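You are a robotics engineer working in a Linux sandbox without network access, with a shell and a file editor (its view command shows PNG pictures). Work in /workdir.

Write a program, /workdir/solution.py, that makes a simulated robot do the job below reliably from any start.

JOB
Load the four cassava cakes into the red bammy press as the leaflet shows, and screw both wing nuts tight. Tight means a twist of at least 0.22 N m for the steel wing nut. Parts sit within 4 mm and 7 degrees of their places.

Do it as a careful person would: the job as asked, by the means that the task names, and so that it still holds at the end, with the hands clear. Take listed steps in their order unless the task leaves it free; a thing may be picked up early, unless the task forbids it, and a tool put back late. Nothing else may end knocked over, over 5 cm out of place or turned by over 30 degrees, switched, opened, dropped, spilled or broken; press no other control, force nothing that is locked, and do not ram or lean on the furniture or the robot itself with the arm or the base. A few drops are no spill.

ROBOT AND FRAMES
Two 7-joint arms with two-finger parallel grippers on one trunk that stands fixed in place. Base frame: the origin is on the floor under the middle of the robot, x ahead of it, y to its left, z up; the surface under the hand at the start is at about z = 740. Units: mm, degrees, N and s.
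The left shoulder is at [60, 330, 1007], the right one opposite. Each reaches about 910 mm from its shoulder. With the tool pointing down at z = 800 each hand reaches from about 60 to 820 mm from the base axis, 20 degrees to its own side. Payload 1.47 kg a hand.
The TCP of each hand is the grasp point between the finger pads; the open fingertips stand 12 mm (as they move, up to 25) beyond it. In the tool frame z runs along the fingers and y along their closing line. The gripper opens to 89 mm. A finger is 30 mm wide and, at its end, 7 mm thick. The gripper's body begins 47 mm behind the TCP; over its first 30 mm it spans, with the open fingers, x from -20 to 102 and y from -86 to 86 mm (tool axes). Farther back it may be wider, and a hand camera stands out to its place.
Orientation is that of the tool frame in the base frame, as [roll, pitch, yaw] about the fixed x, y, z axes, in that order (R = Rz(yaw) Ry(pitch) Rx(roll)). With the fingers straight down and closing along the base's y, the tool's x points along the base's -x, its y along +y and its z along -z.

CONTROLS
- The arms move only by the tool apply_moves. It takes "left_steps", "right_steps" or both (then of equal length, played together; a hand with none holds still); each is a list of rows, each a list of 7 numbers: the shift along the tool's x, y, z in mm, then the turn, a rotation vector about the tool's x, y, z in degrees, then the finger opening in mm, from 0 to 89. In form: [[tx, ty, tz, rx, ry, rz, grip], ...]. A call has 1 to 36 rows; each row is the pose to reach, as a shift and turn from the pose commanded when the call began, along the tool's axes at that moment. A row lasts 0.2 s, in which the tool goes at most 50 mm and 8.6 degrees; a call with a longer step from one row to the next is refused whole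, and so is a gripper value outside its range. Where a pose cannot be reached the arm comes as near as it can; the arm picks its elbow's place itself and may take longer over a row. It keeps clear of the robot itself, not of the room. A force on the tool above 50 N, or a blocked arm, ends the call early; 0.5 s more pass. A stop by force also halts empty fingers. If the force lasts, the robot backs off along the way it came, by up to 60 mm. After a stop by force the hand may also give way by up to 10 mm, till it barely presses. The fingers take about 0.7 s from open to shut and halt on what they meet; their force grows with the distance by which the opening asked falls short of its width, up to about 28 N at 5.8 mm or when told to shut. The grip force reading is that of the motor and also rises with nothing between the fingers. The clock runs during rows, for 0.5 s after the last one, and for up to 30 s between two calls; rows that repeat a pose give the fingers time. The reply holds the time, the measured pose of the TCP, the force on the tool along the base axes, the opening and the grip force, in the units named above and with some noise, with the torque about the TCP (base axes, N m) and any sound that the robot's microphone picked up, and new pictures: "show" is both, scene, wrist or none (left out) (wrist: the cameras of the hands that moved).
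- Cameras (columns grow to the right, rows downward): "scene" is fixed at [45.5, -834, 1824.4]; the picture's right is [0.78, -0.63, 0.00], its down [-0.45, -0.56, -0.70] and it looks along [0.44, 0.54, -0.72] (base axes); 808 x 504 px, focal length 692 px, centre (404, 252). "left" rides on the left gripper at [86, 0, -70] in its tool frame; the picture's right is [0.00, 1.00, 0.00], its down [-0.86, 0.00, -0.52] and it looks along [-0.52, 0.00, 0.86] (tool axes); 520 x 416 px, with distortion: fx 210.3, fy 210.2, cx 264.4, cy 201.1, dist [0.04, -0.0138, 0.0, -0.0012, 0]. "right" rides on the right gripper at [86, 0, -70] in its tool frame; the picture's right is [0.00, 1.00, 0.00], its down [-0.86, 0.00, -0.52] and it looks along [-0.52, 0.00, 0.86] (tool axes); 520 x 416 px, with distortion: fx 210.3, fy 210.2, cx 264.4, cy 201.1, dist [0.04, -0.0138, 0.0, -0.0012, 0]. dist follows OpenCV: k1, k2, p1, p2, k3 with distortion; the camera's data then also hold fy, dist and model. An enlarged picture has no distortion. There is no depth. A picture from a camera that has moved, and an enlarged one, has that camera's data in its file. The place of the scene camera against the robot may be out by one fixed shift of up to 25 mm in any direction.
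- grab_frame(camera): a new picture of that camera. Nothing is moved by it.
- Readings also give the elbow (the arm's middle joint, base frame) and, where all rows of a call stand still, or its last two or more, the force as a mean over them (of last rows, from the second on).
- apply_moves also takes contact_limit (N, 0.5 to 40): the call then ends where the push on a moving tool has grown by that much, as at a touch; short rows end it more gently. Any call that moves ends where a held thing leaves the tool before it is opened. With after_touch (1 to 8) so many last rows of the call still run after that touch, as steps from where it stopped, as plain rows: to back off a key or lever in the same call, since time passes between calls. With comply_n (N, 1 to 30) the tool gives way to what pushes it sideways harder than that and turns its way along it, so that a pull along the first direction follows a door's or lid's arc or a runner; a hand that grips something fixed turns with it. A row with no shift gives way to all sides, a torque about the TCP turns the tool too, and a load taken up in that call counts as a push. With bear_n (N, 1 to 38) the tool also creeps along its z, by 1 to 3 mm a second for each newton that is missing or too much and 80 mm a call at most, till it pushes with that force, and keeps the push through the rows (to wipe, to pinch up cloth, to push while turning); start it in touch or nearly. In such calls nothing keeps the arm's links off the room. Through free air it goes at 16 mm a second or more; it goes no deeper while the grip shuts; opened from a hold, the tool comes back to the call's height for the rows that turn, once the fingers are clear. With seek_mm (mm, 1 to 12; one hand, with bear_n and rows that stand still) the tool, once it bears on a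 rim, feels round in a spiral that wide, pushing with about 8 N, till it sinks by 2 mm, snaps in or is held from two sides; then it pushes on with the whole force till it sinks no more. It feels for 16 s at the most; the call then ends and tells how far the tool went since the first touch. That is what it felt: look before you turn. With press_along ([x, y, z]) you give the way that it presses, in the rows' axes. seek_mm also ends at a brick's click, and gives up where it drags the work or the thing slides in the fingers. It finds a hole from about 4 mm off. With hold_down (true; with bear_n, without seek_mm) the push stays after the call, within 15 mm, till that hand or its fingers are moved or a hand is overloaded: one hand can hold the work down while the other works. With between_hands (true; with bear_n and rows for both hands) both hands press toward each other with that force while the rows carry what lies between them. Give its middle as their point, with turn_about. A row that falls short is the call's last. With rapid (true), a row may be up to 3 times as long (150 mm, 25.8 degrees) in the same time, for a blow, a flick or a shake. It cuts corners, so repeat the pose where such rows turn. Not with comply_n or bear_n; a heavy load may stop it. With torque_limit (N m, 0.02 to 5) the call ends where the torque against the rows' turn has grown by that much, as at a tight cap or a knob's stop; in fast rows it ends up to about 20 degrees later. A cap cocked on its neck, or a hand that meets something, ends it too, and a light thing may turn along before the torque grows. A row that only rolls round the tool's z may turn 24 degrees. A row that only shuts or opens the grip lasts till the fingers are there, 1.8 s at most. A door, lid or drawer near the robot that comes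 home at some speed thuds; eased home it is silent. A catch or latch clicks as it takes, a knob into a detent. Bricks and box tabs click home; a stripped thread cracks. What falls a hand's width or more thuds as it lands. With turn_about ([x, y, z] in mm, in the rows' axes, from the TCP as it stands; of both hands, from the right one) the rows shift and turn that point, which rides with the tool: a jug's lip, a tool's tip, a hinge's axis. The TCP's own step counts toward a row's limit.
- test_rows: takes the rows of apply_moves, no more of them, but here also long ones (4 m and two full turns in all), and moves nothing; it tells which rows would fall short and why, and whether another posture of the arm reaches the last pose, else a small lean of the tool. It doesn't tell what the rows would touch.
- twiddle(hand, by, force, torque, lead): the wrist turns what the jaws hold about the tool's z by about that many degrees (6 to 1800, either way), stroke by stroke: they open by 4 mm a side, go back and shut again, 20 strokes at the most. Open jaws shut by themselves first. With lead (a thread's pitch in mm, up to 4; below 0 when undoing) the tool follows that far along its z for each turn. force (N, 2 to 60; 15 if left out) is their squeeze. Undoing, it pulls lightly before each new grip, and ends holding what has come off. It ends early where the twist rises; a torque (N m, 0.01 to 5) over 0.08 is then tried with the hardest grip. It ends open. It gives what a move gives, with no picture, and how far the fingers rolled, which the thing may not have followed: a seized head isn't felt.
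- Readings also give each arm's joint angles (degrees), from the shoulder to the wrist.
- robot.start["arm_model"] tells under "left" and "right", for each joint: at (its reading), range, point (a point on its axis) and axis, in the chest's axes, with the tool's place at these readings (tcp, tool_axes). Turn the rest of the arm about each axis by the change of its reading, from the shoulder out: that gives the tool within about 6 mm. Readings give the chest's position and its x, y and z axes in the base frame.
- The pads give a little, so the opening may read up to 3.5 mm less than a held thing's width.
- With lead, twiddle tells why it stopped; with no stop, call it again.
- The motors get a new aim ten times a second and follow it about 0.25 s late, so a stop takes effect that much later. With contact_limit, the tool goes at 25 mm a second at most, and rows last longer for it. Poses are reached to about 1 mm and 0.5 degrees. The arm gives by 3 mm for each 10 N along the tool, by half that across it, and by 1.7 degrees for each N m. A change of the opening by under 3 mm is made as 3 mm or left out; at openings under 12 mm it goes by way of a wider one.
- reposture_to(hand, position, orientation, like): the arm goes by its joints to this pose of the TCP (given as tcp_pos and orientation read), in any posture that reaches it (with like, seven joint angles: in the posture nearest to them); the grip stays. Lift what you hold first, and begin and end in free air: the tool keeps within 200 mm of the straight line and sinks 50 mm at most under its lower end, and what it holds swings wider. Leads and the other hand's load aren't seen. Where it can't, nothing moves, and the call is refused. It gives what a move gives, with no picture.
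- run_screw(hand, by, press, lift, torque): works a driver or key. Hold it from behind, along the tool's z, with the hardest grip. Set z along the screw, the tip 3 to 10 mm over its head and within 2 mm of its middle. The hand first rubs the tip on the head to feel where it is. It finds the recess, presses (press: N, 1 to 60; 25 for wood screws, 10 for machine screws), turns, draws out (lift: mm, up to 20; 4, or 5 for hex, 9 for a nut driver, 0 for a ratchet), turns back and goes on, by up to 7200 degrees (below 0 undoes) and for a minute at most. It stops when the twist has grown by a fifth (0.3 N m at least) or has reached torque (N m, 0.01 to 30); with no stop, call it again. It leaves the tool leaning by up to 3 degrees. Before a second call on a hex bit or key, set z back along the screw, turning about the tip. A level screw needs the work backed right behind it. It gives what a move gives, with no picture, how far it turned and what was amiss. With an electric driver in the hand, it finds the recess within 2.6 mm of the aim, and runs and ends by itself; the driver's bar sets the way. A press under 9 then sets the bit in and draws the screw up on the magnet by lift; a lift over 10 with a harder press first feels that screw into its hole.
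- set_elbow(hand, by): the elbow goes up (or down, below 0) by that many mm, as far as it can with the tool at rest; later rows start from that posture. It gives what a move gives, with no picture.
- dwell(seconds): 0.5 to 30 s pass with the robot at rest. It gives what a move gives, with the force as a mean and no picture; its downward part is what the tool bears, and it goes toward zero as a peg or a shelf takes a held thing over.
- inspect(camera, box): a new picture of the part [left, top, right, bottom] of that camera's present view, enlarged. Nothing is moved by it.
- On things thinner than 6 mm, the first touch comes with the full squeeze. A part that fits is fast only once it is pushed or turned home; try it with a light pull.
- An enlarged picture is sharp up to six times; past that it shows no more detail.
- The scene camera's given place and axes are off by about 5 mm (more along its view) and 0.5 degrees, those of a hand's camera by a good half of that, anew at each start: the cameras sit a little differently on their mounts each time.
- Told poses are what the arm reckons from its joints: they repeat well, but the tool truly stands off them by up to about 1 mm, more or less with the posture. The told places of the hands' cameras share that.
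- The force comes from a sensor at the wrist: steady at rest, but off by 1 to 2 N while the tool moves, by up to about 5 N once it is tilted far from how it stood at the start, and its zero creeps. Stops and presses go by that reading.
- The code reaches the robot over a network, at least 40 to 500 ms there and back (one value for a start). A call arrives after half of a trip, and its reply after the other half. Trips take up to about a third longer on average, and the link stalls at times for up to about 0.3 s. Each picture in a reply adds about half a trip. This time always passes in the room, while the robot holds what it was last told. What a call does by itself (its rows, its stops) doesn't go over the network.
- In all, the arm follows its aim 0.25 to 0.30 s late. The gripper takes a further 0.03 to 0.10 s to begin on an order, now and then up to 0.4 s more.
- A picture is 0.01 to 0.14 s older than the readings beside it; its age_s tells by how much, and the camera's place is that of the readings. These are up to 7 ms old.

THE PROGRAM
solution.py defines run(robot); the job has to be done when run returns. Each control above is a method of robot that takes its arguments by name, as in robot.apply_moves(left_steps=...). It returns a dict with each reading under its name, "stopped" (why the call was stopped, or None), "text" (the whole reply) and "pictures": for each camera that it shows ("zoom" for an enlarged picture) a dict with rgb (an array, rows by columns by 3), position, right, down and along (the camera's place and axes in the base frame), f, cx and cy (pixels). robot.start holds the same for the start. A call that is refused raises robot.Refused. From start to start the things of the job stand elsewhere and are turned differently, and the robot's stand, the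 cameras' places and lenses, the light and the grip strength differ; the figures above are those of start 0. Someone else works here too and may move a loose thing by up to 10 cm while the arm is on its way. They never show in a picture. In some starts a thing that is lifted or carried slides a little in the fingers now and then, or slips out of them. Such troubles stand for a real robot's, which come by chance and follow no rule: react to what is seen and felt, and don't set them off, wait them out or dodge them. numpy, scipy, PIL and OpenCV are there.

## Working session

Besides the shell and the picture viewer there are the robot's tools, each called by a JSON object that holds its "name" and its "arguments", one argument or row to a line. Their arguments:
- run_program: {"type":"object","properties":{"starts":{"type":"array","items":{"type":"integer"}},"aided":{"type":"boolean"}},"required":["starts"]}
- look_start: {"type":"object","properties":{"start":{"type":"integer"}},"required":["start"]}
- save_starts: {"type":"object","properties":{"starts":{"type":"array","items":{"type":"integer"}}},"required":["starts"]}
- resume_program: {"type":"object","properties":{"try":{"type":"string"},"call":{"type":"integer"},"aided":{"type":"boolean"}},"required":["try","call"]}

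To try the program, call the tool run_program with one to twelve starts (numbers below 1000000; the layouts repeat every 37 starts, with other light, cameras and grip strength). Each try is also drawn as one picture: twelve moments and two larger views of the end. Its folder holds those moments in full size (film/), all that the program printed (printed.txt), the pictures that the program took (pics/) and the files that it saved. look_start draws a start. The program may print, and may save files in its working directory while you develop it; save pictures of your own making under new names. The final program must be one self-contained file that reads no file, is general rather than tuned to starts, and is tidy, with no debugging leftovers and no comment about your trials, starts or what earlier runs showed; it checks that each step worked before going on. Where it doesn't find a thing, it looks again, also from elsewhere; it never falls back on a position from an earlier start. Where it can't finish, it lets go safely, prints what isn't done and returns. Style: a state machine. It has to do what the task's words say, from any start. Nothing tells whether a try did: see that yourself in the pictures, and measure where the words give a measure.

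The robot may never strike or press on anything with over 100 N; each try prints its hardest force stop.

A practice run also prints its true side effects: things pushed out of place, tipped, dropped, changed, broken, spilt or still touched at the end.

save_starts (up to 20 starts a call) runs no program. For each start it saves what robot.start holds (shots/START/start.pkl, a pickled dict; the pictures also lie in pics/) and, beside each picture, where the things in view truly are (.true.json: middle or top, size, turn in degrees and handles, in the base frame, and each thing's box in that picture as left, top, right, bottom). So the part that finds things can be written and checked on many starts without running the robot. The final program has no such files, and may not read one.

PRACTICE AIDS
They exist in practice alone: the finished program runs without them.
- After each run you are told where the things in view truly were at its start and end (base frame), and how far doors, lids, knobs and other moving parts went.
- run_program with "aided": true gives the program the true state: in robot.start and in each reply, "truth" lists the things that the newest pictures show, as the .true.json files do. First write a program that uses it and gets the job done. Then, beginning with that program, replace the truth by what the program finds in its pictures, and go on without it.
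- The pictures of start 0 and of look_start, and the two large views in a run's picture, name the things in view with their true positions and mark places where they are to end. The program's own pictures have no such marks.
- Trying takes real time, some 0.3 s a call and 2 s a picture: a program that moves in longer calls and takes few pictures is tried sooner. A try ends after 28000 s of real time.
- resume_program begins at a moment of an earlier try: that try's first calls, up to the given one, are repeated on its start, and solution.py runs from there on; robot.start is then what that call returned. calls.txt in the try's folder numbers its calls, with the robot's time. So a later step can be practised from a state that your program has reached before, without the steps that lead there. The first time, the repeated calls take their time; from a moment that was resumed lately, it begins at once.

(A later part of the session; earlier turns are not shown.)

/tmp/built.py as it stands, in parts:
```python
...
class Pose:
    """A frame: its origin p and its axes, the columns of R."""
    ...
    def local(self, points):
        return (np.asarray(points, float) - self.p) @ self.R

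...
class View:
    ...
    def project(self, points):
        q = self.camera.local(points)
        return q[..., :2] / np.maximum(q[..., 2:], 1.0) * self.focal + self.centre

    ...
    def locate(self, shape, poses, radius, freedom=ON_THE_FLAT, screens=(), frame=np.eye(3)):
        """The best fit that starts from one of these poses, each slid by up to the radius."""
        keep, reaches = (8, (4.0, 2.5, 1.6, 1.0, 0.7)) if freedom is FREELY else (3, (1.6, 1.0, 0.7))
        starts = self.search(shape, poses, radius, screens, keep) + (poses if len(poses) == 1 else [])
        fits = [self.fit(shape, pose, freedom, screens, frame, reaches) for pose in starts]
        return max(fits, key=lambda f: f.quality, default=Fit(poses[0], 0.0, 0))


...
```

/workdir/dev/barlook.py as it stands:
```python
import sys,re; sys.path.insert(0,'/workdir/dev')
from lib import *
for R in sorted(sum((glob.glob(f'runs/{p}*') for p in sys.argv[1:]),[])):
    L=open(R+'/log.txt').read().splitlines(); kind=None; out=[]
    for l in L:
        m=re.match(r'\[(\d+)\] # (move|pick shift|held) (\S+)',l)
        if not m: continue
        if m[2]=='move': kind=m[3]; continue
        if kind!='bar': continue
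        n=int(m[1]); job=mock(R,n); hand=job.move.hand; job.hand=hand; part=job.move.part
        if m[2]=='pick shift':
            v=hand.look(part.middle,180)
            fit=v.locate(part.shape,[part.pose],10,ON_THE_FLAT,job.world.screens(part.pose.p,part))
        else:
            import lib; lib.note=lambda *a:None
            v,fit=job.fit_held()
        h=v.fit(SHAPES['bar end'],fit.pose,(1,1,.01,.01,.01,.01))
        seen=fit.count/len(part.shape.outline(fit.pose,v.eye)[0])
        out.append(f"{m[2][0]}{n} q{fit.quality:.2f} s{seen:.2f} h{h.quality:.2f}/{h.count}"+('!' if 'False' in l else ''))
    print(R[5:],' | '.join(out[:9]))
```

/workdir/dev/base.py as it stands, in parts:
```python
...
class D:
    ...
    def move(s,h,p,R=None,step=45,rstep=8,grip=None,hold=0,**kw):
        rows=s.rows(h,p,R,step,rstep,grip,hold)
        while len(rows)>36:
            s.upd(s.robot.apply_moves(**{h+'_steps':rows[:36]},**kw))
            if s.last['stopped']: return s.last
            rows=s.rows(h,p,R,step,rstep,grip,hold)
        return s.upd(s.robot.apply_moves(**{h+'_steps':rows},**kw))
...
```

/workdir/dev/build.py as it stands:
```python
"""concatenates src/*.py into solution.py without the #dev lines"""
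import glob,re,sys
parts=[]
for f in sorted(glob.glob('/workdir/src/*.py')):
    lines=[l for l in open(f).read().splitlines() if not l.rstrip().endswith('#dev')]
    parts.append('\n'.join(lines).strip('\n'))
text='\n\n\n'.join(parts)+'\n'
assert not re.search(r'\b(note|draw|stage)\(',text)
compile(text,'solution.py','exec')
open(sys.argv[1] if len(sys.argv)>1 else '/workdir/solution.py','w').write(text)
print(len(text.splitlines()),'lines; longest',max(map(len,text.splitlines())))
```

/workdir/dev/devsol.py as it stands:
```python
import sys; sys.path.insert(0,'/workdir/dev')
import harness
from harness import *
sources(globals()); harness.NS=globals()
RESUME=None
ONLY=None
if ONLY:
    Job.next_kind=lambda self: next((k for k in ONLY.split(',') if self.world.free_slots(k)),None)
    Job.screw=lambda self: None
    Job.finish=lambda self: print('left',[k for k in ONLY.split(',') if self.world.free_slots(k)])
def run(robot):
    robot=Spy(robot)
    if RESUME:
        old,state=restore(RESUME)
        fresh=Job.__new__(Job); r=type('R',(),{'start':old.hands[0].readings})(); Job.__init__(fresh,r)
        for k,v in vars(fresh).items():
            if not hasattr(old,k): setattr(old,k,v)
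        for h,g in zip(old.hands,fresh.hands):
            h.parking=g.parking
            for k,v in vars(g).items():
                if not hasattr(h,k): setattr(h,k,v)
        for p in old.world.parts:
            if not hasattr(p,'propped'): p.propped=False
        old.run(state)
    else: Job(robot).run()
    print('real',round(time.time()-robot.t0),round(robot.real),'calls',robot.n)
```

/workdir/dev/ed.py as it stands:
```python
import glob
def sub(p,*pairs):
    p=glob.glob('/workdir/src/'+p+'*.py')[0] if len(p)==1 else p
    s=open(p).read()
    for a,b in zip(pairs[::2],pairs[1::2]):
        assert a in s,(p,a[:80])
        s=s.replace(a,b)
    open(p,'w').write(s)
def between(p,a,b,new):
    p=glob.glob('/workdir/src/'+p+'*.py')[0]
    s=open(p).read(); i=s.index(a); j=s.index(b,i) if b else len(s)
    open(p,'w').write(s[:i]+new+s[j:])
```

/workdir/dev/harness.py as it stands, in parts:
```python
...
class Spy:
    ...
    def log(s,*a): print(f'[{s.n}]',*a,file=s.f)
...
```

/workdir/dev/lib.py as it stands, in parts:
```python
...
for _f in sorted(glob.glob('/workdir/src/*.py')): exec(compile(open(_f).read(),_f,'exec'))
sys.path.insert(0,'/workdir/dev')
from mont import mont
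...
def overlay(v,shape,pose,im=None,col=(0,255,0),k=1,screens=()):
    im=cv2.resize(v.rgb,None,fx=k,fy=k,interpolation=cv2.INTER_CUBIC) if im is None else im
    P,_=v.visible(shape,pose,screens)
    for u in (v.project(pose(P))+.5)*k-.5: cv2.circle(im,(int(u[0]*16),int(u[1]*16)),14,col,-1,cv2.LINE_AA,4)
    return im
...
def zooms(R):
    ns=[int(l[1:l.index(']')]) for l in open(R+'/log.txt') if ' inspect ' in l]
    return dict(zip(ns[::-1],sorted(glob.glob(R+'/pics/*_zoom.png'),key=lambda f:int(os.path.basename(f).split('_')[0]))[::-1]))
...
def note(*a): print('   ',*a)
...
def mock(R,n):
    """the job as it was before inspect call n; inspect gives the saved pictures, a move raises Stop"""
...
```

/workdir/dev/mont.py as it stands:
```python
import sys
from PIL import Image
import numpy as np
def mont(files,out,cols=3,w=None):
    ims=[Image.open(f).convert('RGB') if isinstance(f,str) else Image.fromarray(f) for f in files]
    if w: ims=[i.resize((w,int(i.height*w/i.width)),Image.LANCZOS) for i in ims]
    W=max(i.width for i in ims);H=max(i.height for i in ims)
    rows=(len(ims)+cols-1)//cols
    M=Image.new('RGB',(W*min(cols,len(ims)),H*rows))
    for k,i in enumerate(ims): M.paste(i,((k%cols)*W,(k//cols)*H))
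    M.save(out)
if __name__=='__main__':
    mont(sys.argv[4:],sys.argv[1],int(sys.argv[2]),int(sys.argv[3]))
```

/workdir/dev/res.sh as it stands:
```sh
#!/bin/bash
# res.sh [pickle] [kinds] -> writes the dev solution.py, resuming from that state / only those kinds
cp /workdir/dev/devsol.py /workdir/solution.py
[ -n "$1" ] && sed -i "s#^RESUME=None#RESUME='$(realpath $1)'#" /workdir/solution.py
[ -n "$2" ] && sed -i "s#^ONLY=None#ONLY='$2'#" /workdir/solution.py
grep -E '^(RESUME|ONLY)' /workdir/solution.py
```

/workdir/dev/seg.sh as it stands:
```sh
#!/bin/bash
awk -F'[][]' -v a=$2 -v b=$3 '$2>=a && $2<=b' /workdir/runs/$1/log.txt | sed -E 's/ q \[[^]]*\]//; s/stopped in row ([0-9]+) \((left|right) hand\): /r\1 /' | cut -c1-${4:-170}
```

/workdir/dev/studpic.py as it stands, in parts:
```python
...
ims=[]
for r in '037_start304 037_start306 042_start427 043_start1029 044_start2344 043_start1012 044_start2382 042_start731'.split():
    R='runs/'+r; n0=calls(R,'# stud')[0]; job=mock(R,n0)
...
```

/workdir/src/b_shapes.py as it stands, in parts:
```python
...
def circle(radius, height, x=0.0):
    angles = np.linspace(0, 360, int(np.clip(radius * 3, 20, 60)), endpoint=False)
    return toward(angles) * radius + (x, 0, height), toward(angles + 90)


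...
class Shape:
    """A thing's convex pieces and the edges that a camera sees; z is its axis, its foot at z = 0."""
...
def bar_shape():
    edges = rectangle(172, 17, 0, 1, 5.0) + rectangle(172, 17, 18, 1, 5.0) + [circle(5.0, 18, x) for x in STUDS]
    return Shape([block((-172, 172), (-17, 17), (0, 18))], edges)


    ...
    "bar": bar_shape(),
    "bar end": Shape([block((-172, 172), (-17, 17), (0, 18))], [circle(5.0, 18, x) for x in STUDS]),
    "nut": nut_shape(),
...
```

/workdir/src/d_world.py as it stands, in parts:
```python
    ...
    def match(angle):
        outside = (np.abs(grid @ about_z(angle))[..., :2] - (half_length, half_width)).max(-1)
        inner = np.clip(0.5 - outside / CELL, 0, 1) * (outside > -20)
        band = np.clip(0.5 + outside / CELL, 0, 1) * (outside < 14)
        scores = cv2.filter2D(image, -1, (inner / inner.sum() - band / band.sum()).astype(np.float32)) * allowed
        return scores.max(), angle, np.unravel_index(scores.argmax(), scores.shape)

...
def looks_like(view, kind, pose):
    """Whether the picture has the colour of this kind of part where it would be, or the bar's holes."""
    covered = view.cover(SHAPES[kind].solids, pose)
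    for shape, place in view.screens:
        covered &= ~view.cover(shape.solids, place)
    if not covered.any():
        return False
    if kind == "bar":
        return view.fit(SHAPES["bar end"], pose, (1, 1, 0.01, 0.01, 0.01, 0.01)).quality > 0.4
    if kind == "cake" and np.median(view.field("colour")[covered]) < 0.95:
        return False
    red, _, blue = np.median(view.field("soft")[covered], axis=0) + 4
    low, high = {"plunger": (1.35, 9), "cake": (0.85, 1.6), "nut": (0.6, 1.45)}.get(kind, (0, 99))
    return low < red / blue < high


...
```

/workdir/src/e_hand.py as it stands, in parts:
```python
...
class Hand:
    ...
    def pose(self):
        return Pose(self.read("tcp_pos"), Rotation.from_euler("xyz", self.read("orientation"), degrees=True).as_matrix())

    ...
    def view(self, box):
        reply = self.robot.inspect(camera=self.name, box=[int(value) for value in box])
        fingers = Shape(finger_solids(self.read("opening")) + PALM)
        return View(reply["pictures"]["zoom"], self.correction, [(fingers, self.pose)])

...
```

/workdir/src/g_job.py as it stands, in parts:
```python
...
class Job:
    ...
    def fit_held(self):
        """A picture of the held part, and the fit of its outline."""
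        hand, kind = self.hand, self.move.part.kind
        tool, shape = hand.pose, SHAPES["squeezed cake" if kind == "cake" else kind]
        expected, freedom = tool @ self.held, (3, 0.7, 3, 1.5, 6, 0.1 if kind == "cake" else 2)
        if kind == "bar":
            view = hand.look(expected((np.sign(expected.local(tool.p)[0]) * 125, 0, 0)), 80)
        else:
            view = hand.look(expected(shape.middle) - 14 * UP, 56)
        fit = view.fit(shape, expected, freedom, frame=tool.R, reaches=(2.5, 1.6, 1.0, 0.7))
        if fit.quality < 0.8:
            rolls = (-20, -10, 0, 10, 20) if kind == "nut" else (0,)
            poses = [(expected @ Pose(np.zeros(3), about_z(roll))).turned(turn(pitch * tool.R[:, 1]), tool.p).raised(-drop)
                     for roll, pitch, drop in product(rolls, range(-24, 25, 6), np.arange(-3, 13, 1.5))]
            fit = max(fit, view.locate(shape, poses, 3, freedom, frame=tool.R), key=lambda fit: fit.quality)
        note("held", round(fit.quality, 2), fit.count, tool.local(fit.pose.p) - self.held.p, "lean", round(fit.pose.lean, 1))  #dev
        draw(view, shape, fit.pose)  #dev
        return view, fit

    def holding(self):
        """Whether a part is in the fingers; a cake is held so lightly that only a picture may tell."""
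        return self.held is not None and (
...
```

```bash
cd /workdir && cat > dev/barhole.py <<'E'
import sys,re; sys.path.insert(0,'/workdir/dev')
from lib import *
import lib; lib.note=lambda *a:None
ims=[];Q=[]
radii=(4.5,4.75,5,5.25,5.5,5.75,6)
for R in sorted(sum((glob.glob(f'runs/{p}*') for p in sys.argv[1:]),[])):
    if R.endswith('044_start2344'): continue
    kind=None; out=[]
    for l in open(R+'/log.txt'):
        m=re.match(r'\[(\d+)\] # (move|held) (\S+)',l)
        if not m: continue
        if m[2]=='move': kind=m[3]; continue
        if kind!='bar': continue
        n=int(m[1]); job=mock(R,n); hand=job.move.hand; job.hand=hand; part=job.move.part
        v,fit=job.fit_held(); tool=hand.pose
        free=(3,.7,3,1.5,6,2)
        fits=[v.fit(part.shape,fit.pose@Pose([x,0,0]),free,frame=tool.R) for x in np.arange(-12,12.1,2)]
        best=max([fit]+fits,key=lambda f:f.quality)
        q=[v.fit(Shape(SHAPES['bar'].solids,[circle(r,18,x) for x in STUDS]),best.pose,(1,1,.01,.01,.01,.01)).quality for r in radii]; Q.append(q)
        out.append(f"{n} q{fit.quality:.2f}>{best.quality:.2f} dx{fit.pose.local(best.pose.p)[0]:.1f} l{fit.pose.lean:.1f}>{best.pose.lean:.1f} h{q[2]:.2f}")
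        im=overlay(v,part.shape,best.pose,k=2); hole=min((best.pose((x,0,18)) for x in STUDS),key=lambda p:np.linalg.norm(p-v.eye))
        c=((v.project(hole)+.5)*2).astype(int); im=cv2.copyMakeBorder(im,150,150,150,150,0)[c[1]:c[1]+300,c[0]:c[0]+300].copy()
        cv2.putText(im,f'{R[-4:]} {n} {q[2]:.2f}',(5,20),0,.6,(255,255,0),2); ims.append(cv2.resize(im,(220,220),interpolation=cv2.INTER_AREA))
    print(R[5:],' | '.join(out))
print(radii,np.mean(Q,0))
while len(ims)%8: ims.append(ims[0]*0)
Image.fromarray(np.vstack([np.hstack(ims[i:i+8]) for i in range(0,len(ims),8)])).save('view/b.png')
E
python dev/barhole.py 045 044 2>&1 | cut -c1-260
```

```text
044_start2035 
044_start2073 259 q0.82>0.82 dx0.0 l0.2>0.2 h0.45
044_start2111 235 q0.81>0.85 dx-0.0 l0.5>0.6 h0.60
044_start2150 237 q0.87>0.87 dx0.0 l0.7>0.7 h0.80
044_start2190 240 q0.83>0.83 dx0.0 l0.7>0.7 h0.50
044_start2228 250 q0.81>0.81 dx0.0 l0.6>0.6 h0.45
044_start2267 238 q0.81>0.81 dx0.0 l0.7>0.7 h0.70
044_start2305 240 q0.83>0.83 dx0.0 l0.3>0.3 h0.75
044_start2382 243 q0.82>0.86 dx-0.0 l0.5>0.9 h0.65
044_start2421 239 q0.81>0.82 dx0.0 l0.9>0.9 h0.60
044_start2460 232 q0.89>0.90 dx-0.0 l0.3>0.4 h0.60
045_start2035 284 q0.92>0.99 dx-0.1 l0.7>0.6 h1.00
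045_start2344 243 q0.92>0.92 dx0.0 l4.9>4.9 h0.75
045_start3001 241 q0.89>0.89 dx0.0 l11.4>11.4 h0.75 | 243 q0.84>0.85 dx-0.1 l0.5>0.6 h0.85
045_start3005 230 q0.90>0.90 dx0.0 l12.3>12.3 h0.85 | 233 q0.80>0.82 dx-1.7 l0.9>0.8 h0.60
045_start3008 257 q0.81>0.85 dx-1.7 l13.7>13.7 h0.60 | 259 q0.85>0.85 dx0.0 l0.3>0.3 h0.57 | 275 q0.95>0.95 dx0.0 l0.3>0.3 h0.85
045_start3012 234 q0.74>0.78 dx11.2 l12.7>12.7 h0.05 | 236 q0.69>0.74 dx-6.3 l0.3>0.6 h0.70 | 238 q0.64>0.76 dx-7.8 l0.2>0.5 h0.52 | 256 q0.89>0.89 dx0.0 l0.1>0.1 h0.70
045_start3015 263 q0.85>0.87 dx12.9 l11.8>11.8 h0.15 | 265 q0.91>0.92 dx0.0 l0.9>1.3 h0.85
045_start3018 236 q0.84>0.93 dx-6.0 l14.4>14.5 h0.60 | 238 q0.81>0.84 dx-3.7 l0.2>0.0 h0.53
045_start3020 225 q0.92>0.92 dx0.0 l6.0>6.0 h0.75
045_start3023 228 q0.86>0.91 dx-0.3 l10.8>10.6 h0.65 | 230 q0.88>0.88 dx0.0 l0.5>0.5 h0.60
045_start3025 264 q0.94>0.94 dx0.0 l0.2>0.2 h1.00
045_start3027 255 q0.91>0.91 dx0.0 l13.6>13.6 h0.70 | 257 q0.89>0.89 dx0.0 l0.1>0.1 h0.75
(4.5, 4.75, 5, 5.25, 5.5, 5.75, 6) [0.45 0.52 0.65 0.72 0.67 0.51 0.38]
```

View /workdir/view/b.png

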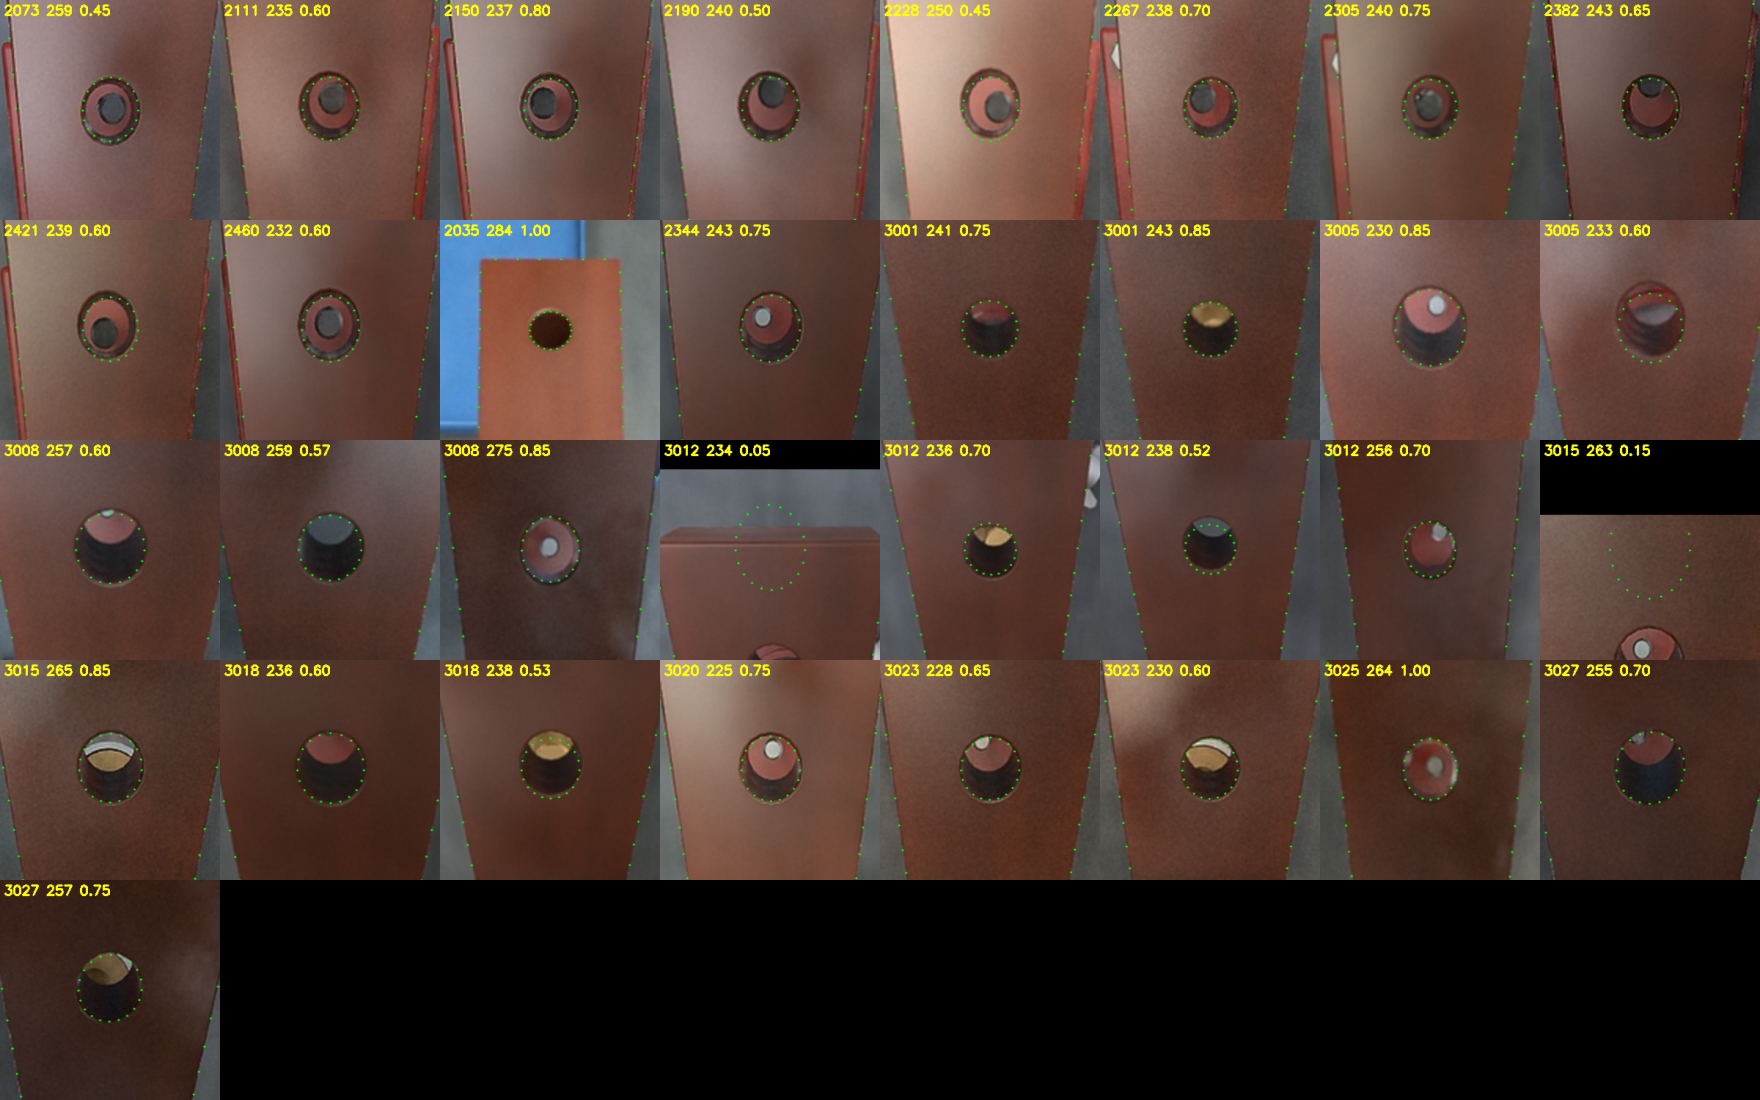

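```bash
cd /workdir && python - <<'E'
import sys; sys.path.insert(0,'dev')
from ed import *
sub('b','[circle(5.0, 18, x) for x in STUDS]','[circle(5.25, 18, x) for x in STUDS]','"bar end"','"bar holes"')
sub('d','view.fit(SHAPES["bar end"], pose, (1, 1, 0.01, 0.01, 0.01, 0.01)).quality > 0.4','view.fit(SHAPES["bar holes"], pose, (1, 1, 0.01, 0.01, 0.01, 0.01)).quality > 0.3')
sub('g','''key=lambda fit: fit.quality)
        note("held",''','''key=lambda fit: fit.quality)
        if kind == "bar":
            # Its long edges do not tell how far it has slid along; the holes do.
            slid = [fit.pose @ Pose([x, 0, 0]) for x in range(-14, 15)]
            holes = view.locate(SHAPES["bar holes"], slid, 0, (1, 0.3, 0.01, 0.01, 0.01, 0.01), frame=fit.pose.R)
            fit = view.fit(shape, holes.pose, freedom, frame=tool.R, reaches=(0.7, 0.7)) if holes.quality > 0.4 else fit
        note("held",''')
sub('dev/barlook.py','bar end','bar holes')
E
cat > dev/barhole.py <<'E'
import sys,re; sys.path.insert(0,'/workdir/dev')
from lib import *
import lib; lib.note=lambda *a:None
ims=[]
for R in sorted(sum((glob.glob(f'runs/{p}*') for p in sys.argv[1:]),[])):
    kind=None; out=[]
    for l in open(R+'/log.txt'):
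        m=re.match(r'\[(\d+)\] # (move|held) (\S+)',l)
        if not m: continue
        if m[2]=='move': kind=m[3]; continue
        if kind!='bar' or len(out)>2: continue
        n=int(m[1]); job=mock(R,n); hand=job.move.hand; job.hand=hand; part=job.move.part
        v,best=job.fit_held(); tool=hand.pose
        q=v.fit(SHAPES['bar holes'],best.pose,(1,1,.01,.01,.01,.01)).quality
        old=np.array(l[l.index('[',5)+1:l.index(']',6)].split(),float)
        out.append(f"{n} q{m[3]}>{best.quality:.2f} dx{(tool.local(best.pose.p)-job.held.p-old)[0]:.1f} h{q:.2f}")
        im=overlay(v,part.shape,best.pose,k=2); hole=min((best.pose((x,0,18)) for x in STUDS),key=lambda p:np.linalg.norm(p-v.eye))
        c=((v.project(hole)+.5)*2).astype(int); im=cv2.copyMakeBorder(im,150,150,150,150,0)[c[1]:c[1]+300,c[0]:c[0]+300].copy()
        cv2.putText(im,f'{R[-4:]} {n} {q:.2f}',(5,20),0,.6,(255,255,0),2); ims.append(cv2.resize(im,(200,200),interpolation=cv2.INTER_AREA))
    print(R[5:],' | '.join(out))
while len(ims)%9: ims.append(ims[0]*0)
Image.fromarray(np.vstack([np.hstack(ims[i:i+9]) for i in range(0,len(ims),9)])).save('view/b.png')
E
python dev/barhole.py 045 044 2>&1 | cut -c1-200; python dev/barlook.py 045_start2035 045_start3012 045_start3027
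```

```text
044_start2035 
044_start2073 259 q0.82>0.90 dx-0.3 h0.95
044_start2111 235 q0.81>0.79 dx0.5 h0.90
044_start2150 237 q0.87>0.84 dx0.5 h0.70
044_start2190 240 q0.83>0.85 dx0.0 h0.75
044_start2228 250 q0.81>0.90 dx1.0 h1.00
044_start2267 238 q0.81>0.87 dx0.1 h0.95
044_start2305 240 q0.83>0.89 dx0.4 h0.95
044_start2344 277 q0.52>0.52 dx-2.3 h0.05 | 279 q0.47>0.49 dx-0.4 h0.10 | 281 q0.41>0.42 dx0.8 h0.06
044_start2382 243 q0.82>0.85 dx0.1 h0.95
044_start2421 239 q0.81>0.84 dx0.6 h1.00
044_start2460 232 q0.89>0.85 dx0.8 h0.80
045_start2035 284 q0.92>0.84 dx-1.6 h0.80
045_start2344 243 q0.92>0.96 dx0.3 h1.00
045_start3001 241 q0.89>0.92 dx0.1 h1.00 | 243 q0.84>0.83 dx-0.0 h0.56
045_start3005 230 q0.9>0.91 dx0.4 h0.90 | 233 q0.8>0.85 dx-0.3 h0.68
045_start3008 257 q0.81>0.92 dx-1.2 h0.95 | 259 q0.85>0.86 dx0.2 h0.65 | 275 q0.95>0.93 dx-0.4 h0.75
045_start3012 234 q0.74>0.88 dx-6.5 h0.75 | 236 q0.69>0.81 dx-6.8 h0.85 | 238 q0.64>0.81 dx-6.5 h0.77
045_start3015 263 q0.85>0.93 dx-0.3 h0.95 | 265 q0.91>0.93 dx0.3 h0.90
045_start3018 236 q0.84>0.96 dx-5.5 h1.00 | 238 q0.81>0.90 dx-2.4 h0.75
045_start3020 225 q0.92>0.92 dx0.3 h0.90
045_start3023 228 q0.86>0.95 dx0.1 h0.95 | 230 q0.88>0.91 dx0.4 h0.70
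045_start3025 264 q0.94>0.87 dx-0.4 h0.75
045_start3027 255 q0.91>0.90 dx0.1 h0.65 | 257 q0.89>0.93 dx0.1 h0.90
045_start2035 p245 q0.91 s0.90 h0.76/33 | p263 q0.80 s0.86 h0.41/27! | p271 q0.81 s0.66 h0.30/20! | p279 q0.88 s0.64 h0.45/20 | h284 q0.84 s0.40 h0.80/20
045_start3012 p226 q0.86 s0.96 h0.62/40 | h234 q0.88 s0.69 h0.75/20 | h236 q0.81 s0.77 h0.85/20 | h238 q0.81 s0.82 h0.77/26 | p251 q0.84 s0.95 h0.38/40 | h256 q0.94 s0.53 h0.95/20
045_start3027 p247 q0.87 s0.90 h0.48/33 | h255 q0.90 s0.65 h0.65/20 | h257 q0.93 s0.91 h0.90/40
```

View /workdir/view/b.png

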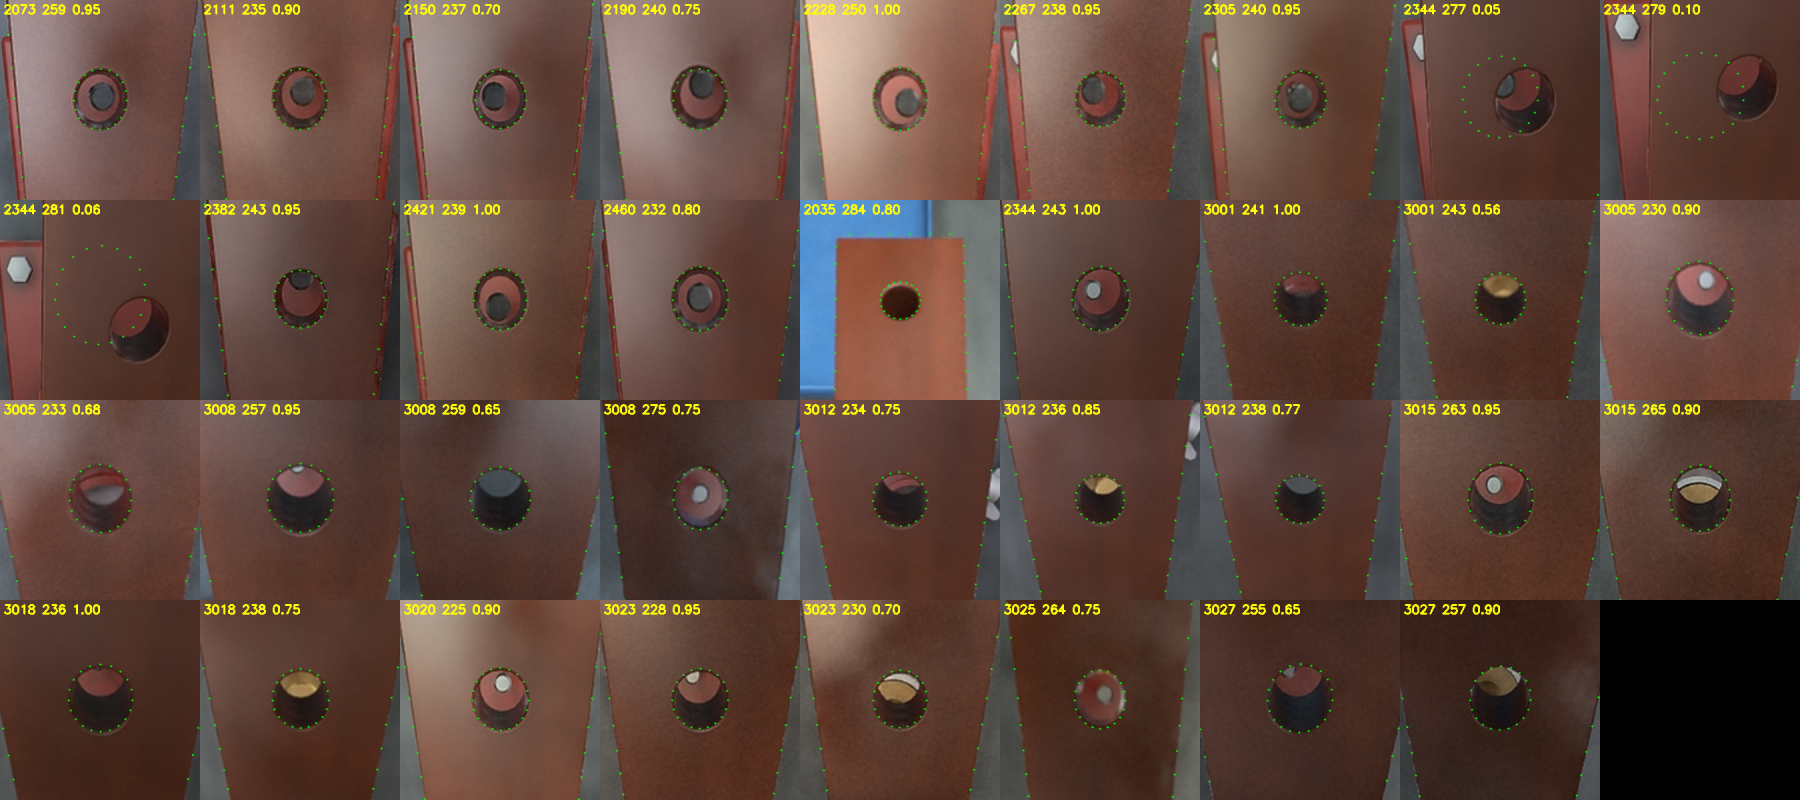

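```bash
cd /workdir && python - <<'E'
import sys; sys.path.insert(0,'dev')
from ed import *
sub('b','circle(5.25, 18, x)','circle(5.2, 18, x)')
sub('d','0.01, 0.01, 0.01, 0.01)).quality > 0.3','0.01, 0.01, 0.01, 0.01)).quality > 0.25')
E
python dev/barlook.py 045 | cut -c1-170; dev/seg.sh 045_start3005 229 232 170; dev/res.sh; python -c "print([(s,s%37) for s in (4000,4002,4005,4007,4010,4013,4016,4018,4020,4021,4023,4027)])"
```

```text
045_start2035 p245 q0.90 s0.90 h0.79/33 | p263 q0.80 s0.86 h0.33/27! | p271 q0.82 s0.66 h0.35/20! | p279 q0.88 s0.64 h0.45/20 | h284 q0.83 s0.40 h0.60/20
045_start2344 p232 q0.89 s0.95 h0.68/40 | h243 q0.93 s0.50 h0.75/20
045_start3001 p233 q0.89 s0.96 h0.60/40 | h241 q0.92 s0.68 h0.85/20 | h243 q0.83 s0.81 h0.83/23
045_start3005 p222 q0.89 s0.90 h0.61/33 | h230 q0.87 s0.59 h0.70/20 | h233 q0.84 s0.89 h0.65/40
045_start3008 p248 q0.85 s0.95 h0.62/40 | h257 q0.91 s0.61 h0.80/20 | h259 q0.86 s0.91 h0.65/40 | p270 q0.81 s0.95 h0.50/40 | h275 q0.85 s0.50 h0.80/20
045_start3012 p226 q0.86 s0.96 h0.60/40 | h234 q0.87 s0.69 h0.55/20 | h236 q0.81 s0.77 h0.80/20 | h238 q0.83 s0.83 h0.81/26 | p251 q0.83 s0.95 h0.38/40 | h256 q0.93 s0.53
045_start3015 p255 q0.88 s0.91 h0.71/35 | h263 q0.91 s0.65 h0.70/20 | h265 q0.91 s0.94 h0.93/40
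045_start3018 p228 q0.93 s0.87 h0.61/31 | h236 q0.94 s0.69 h0.85/20 | h238 q0.88 s0.90 h0.68/40
045_start3020 p217 q0.94 s0.95 h0.82/40 | h225 q0.85 s0.56 h0.75/20
045_start3023 p218 q0.81 s0.95 h0.68/40 | h228 q0.95 s0.66 h0.70/20 | h230 q0.91 s0.78 h0.85/20
045_start3025 p240 q0.93 s0.91 h0.71/35 | p259 q0.88 s0.92 h0.41/37 | h264 q0.84 s0.50 h0.55/20
045_start3027 p247 q0.88 s0.92 h0.46/37 | h255 q0.92 s0.65 h0.70/20 | h257 q0.91 s0.91 h0.88/40
[229] r apply 18  t448 [664.4, -71.8, 961.5] [179.9, 0.0, 90.0] F [-0.1, 0.0, -1.6] op 25.0 34.0 22.7 
[229] == set_in real 580
[230] r inspect [47, 0, 477, 344]
[230] # held 0.9 111 [ 4.68 -0.79 20.66] lean 12.3
[230] # new goal 0 [663.94 -67.72 854.3 ] 12
[230] == carry real 581
[230] # TROUBLE the right arm has no free way
[230] == recover real 581
[231] r apply 1  t450 [664.1, -71.5, 963.3] [179.9, 0.0, 90.0] F [0.0, 0.3, -1.5] op 25.0 34.0 22.2 
[231] == carry real 582
[232] r apply 4  t451 [663.6, -68.4, 907.5] [179.7, 12.6, 89.9] F [0.2, 0.0, -2.1] op 25.0 34.0 22.6 
[232] == set_in real 584
RESUME=None
ONLY=None
[(4000, 4), (4002, 6), (4005, 9), (4007, 11), (4010, 14), (4013, 17), (4016, 20), (4018, 22), (4020, 24), (4021, 25), (4023, 27), (4027, 31)]
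```

```bash
cd /workdir && sed -i 's/circle(5.2, 18, x)/circle(5.25, 18, x)/' src/b_shapes.py && grep -c "5.25" src/b_shapes.py && python dev/build.py && python dev/lint.py; cp solution.py dev/built_045.py; dev/res.sh
```

```text
2
2062 lines; longest 125
unused __call__
unused __matmul__
[] []
RESUME=None
ONLY=None
```

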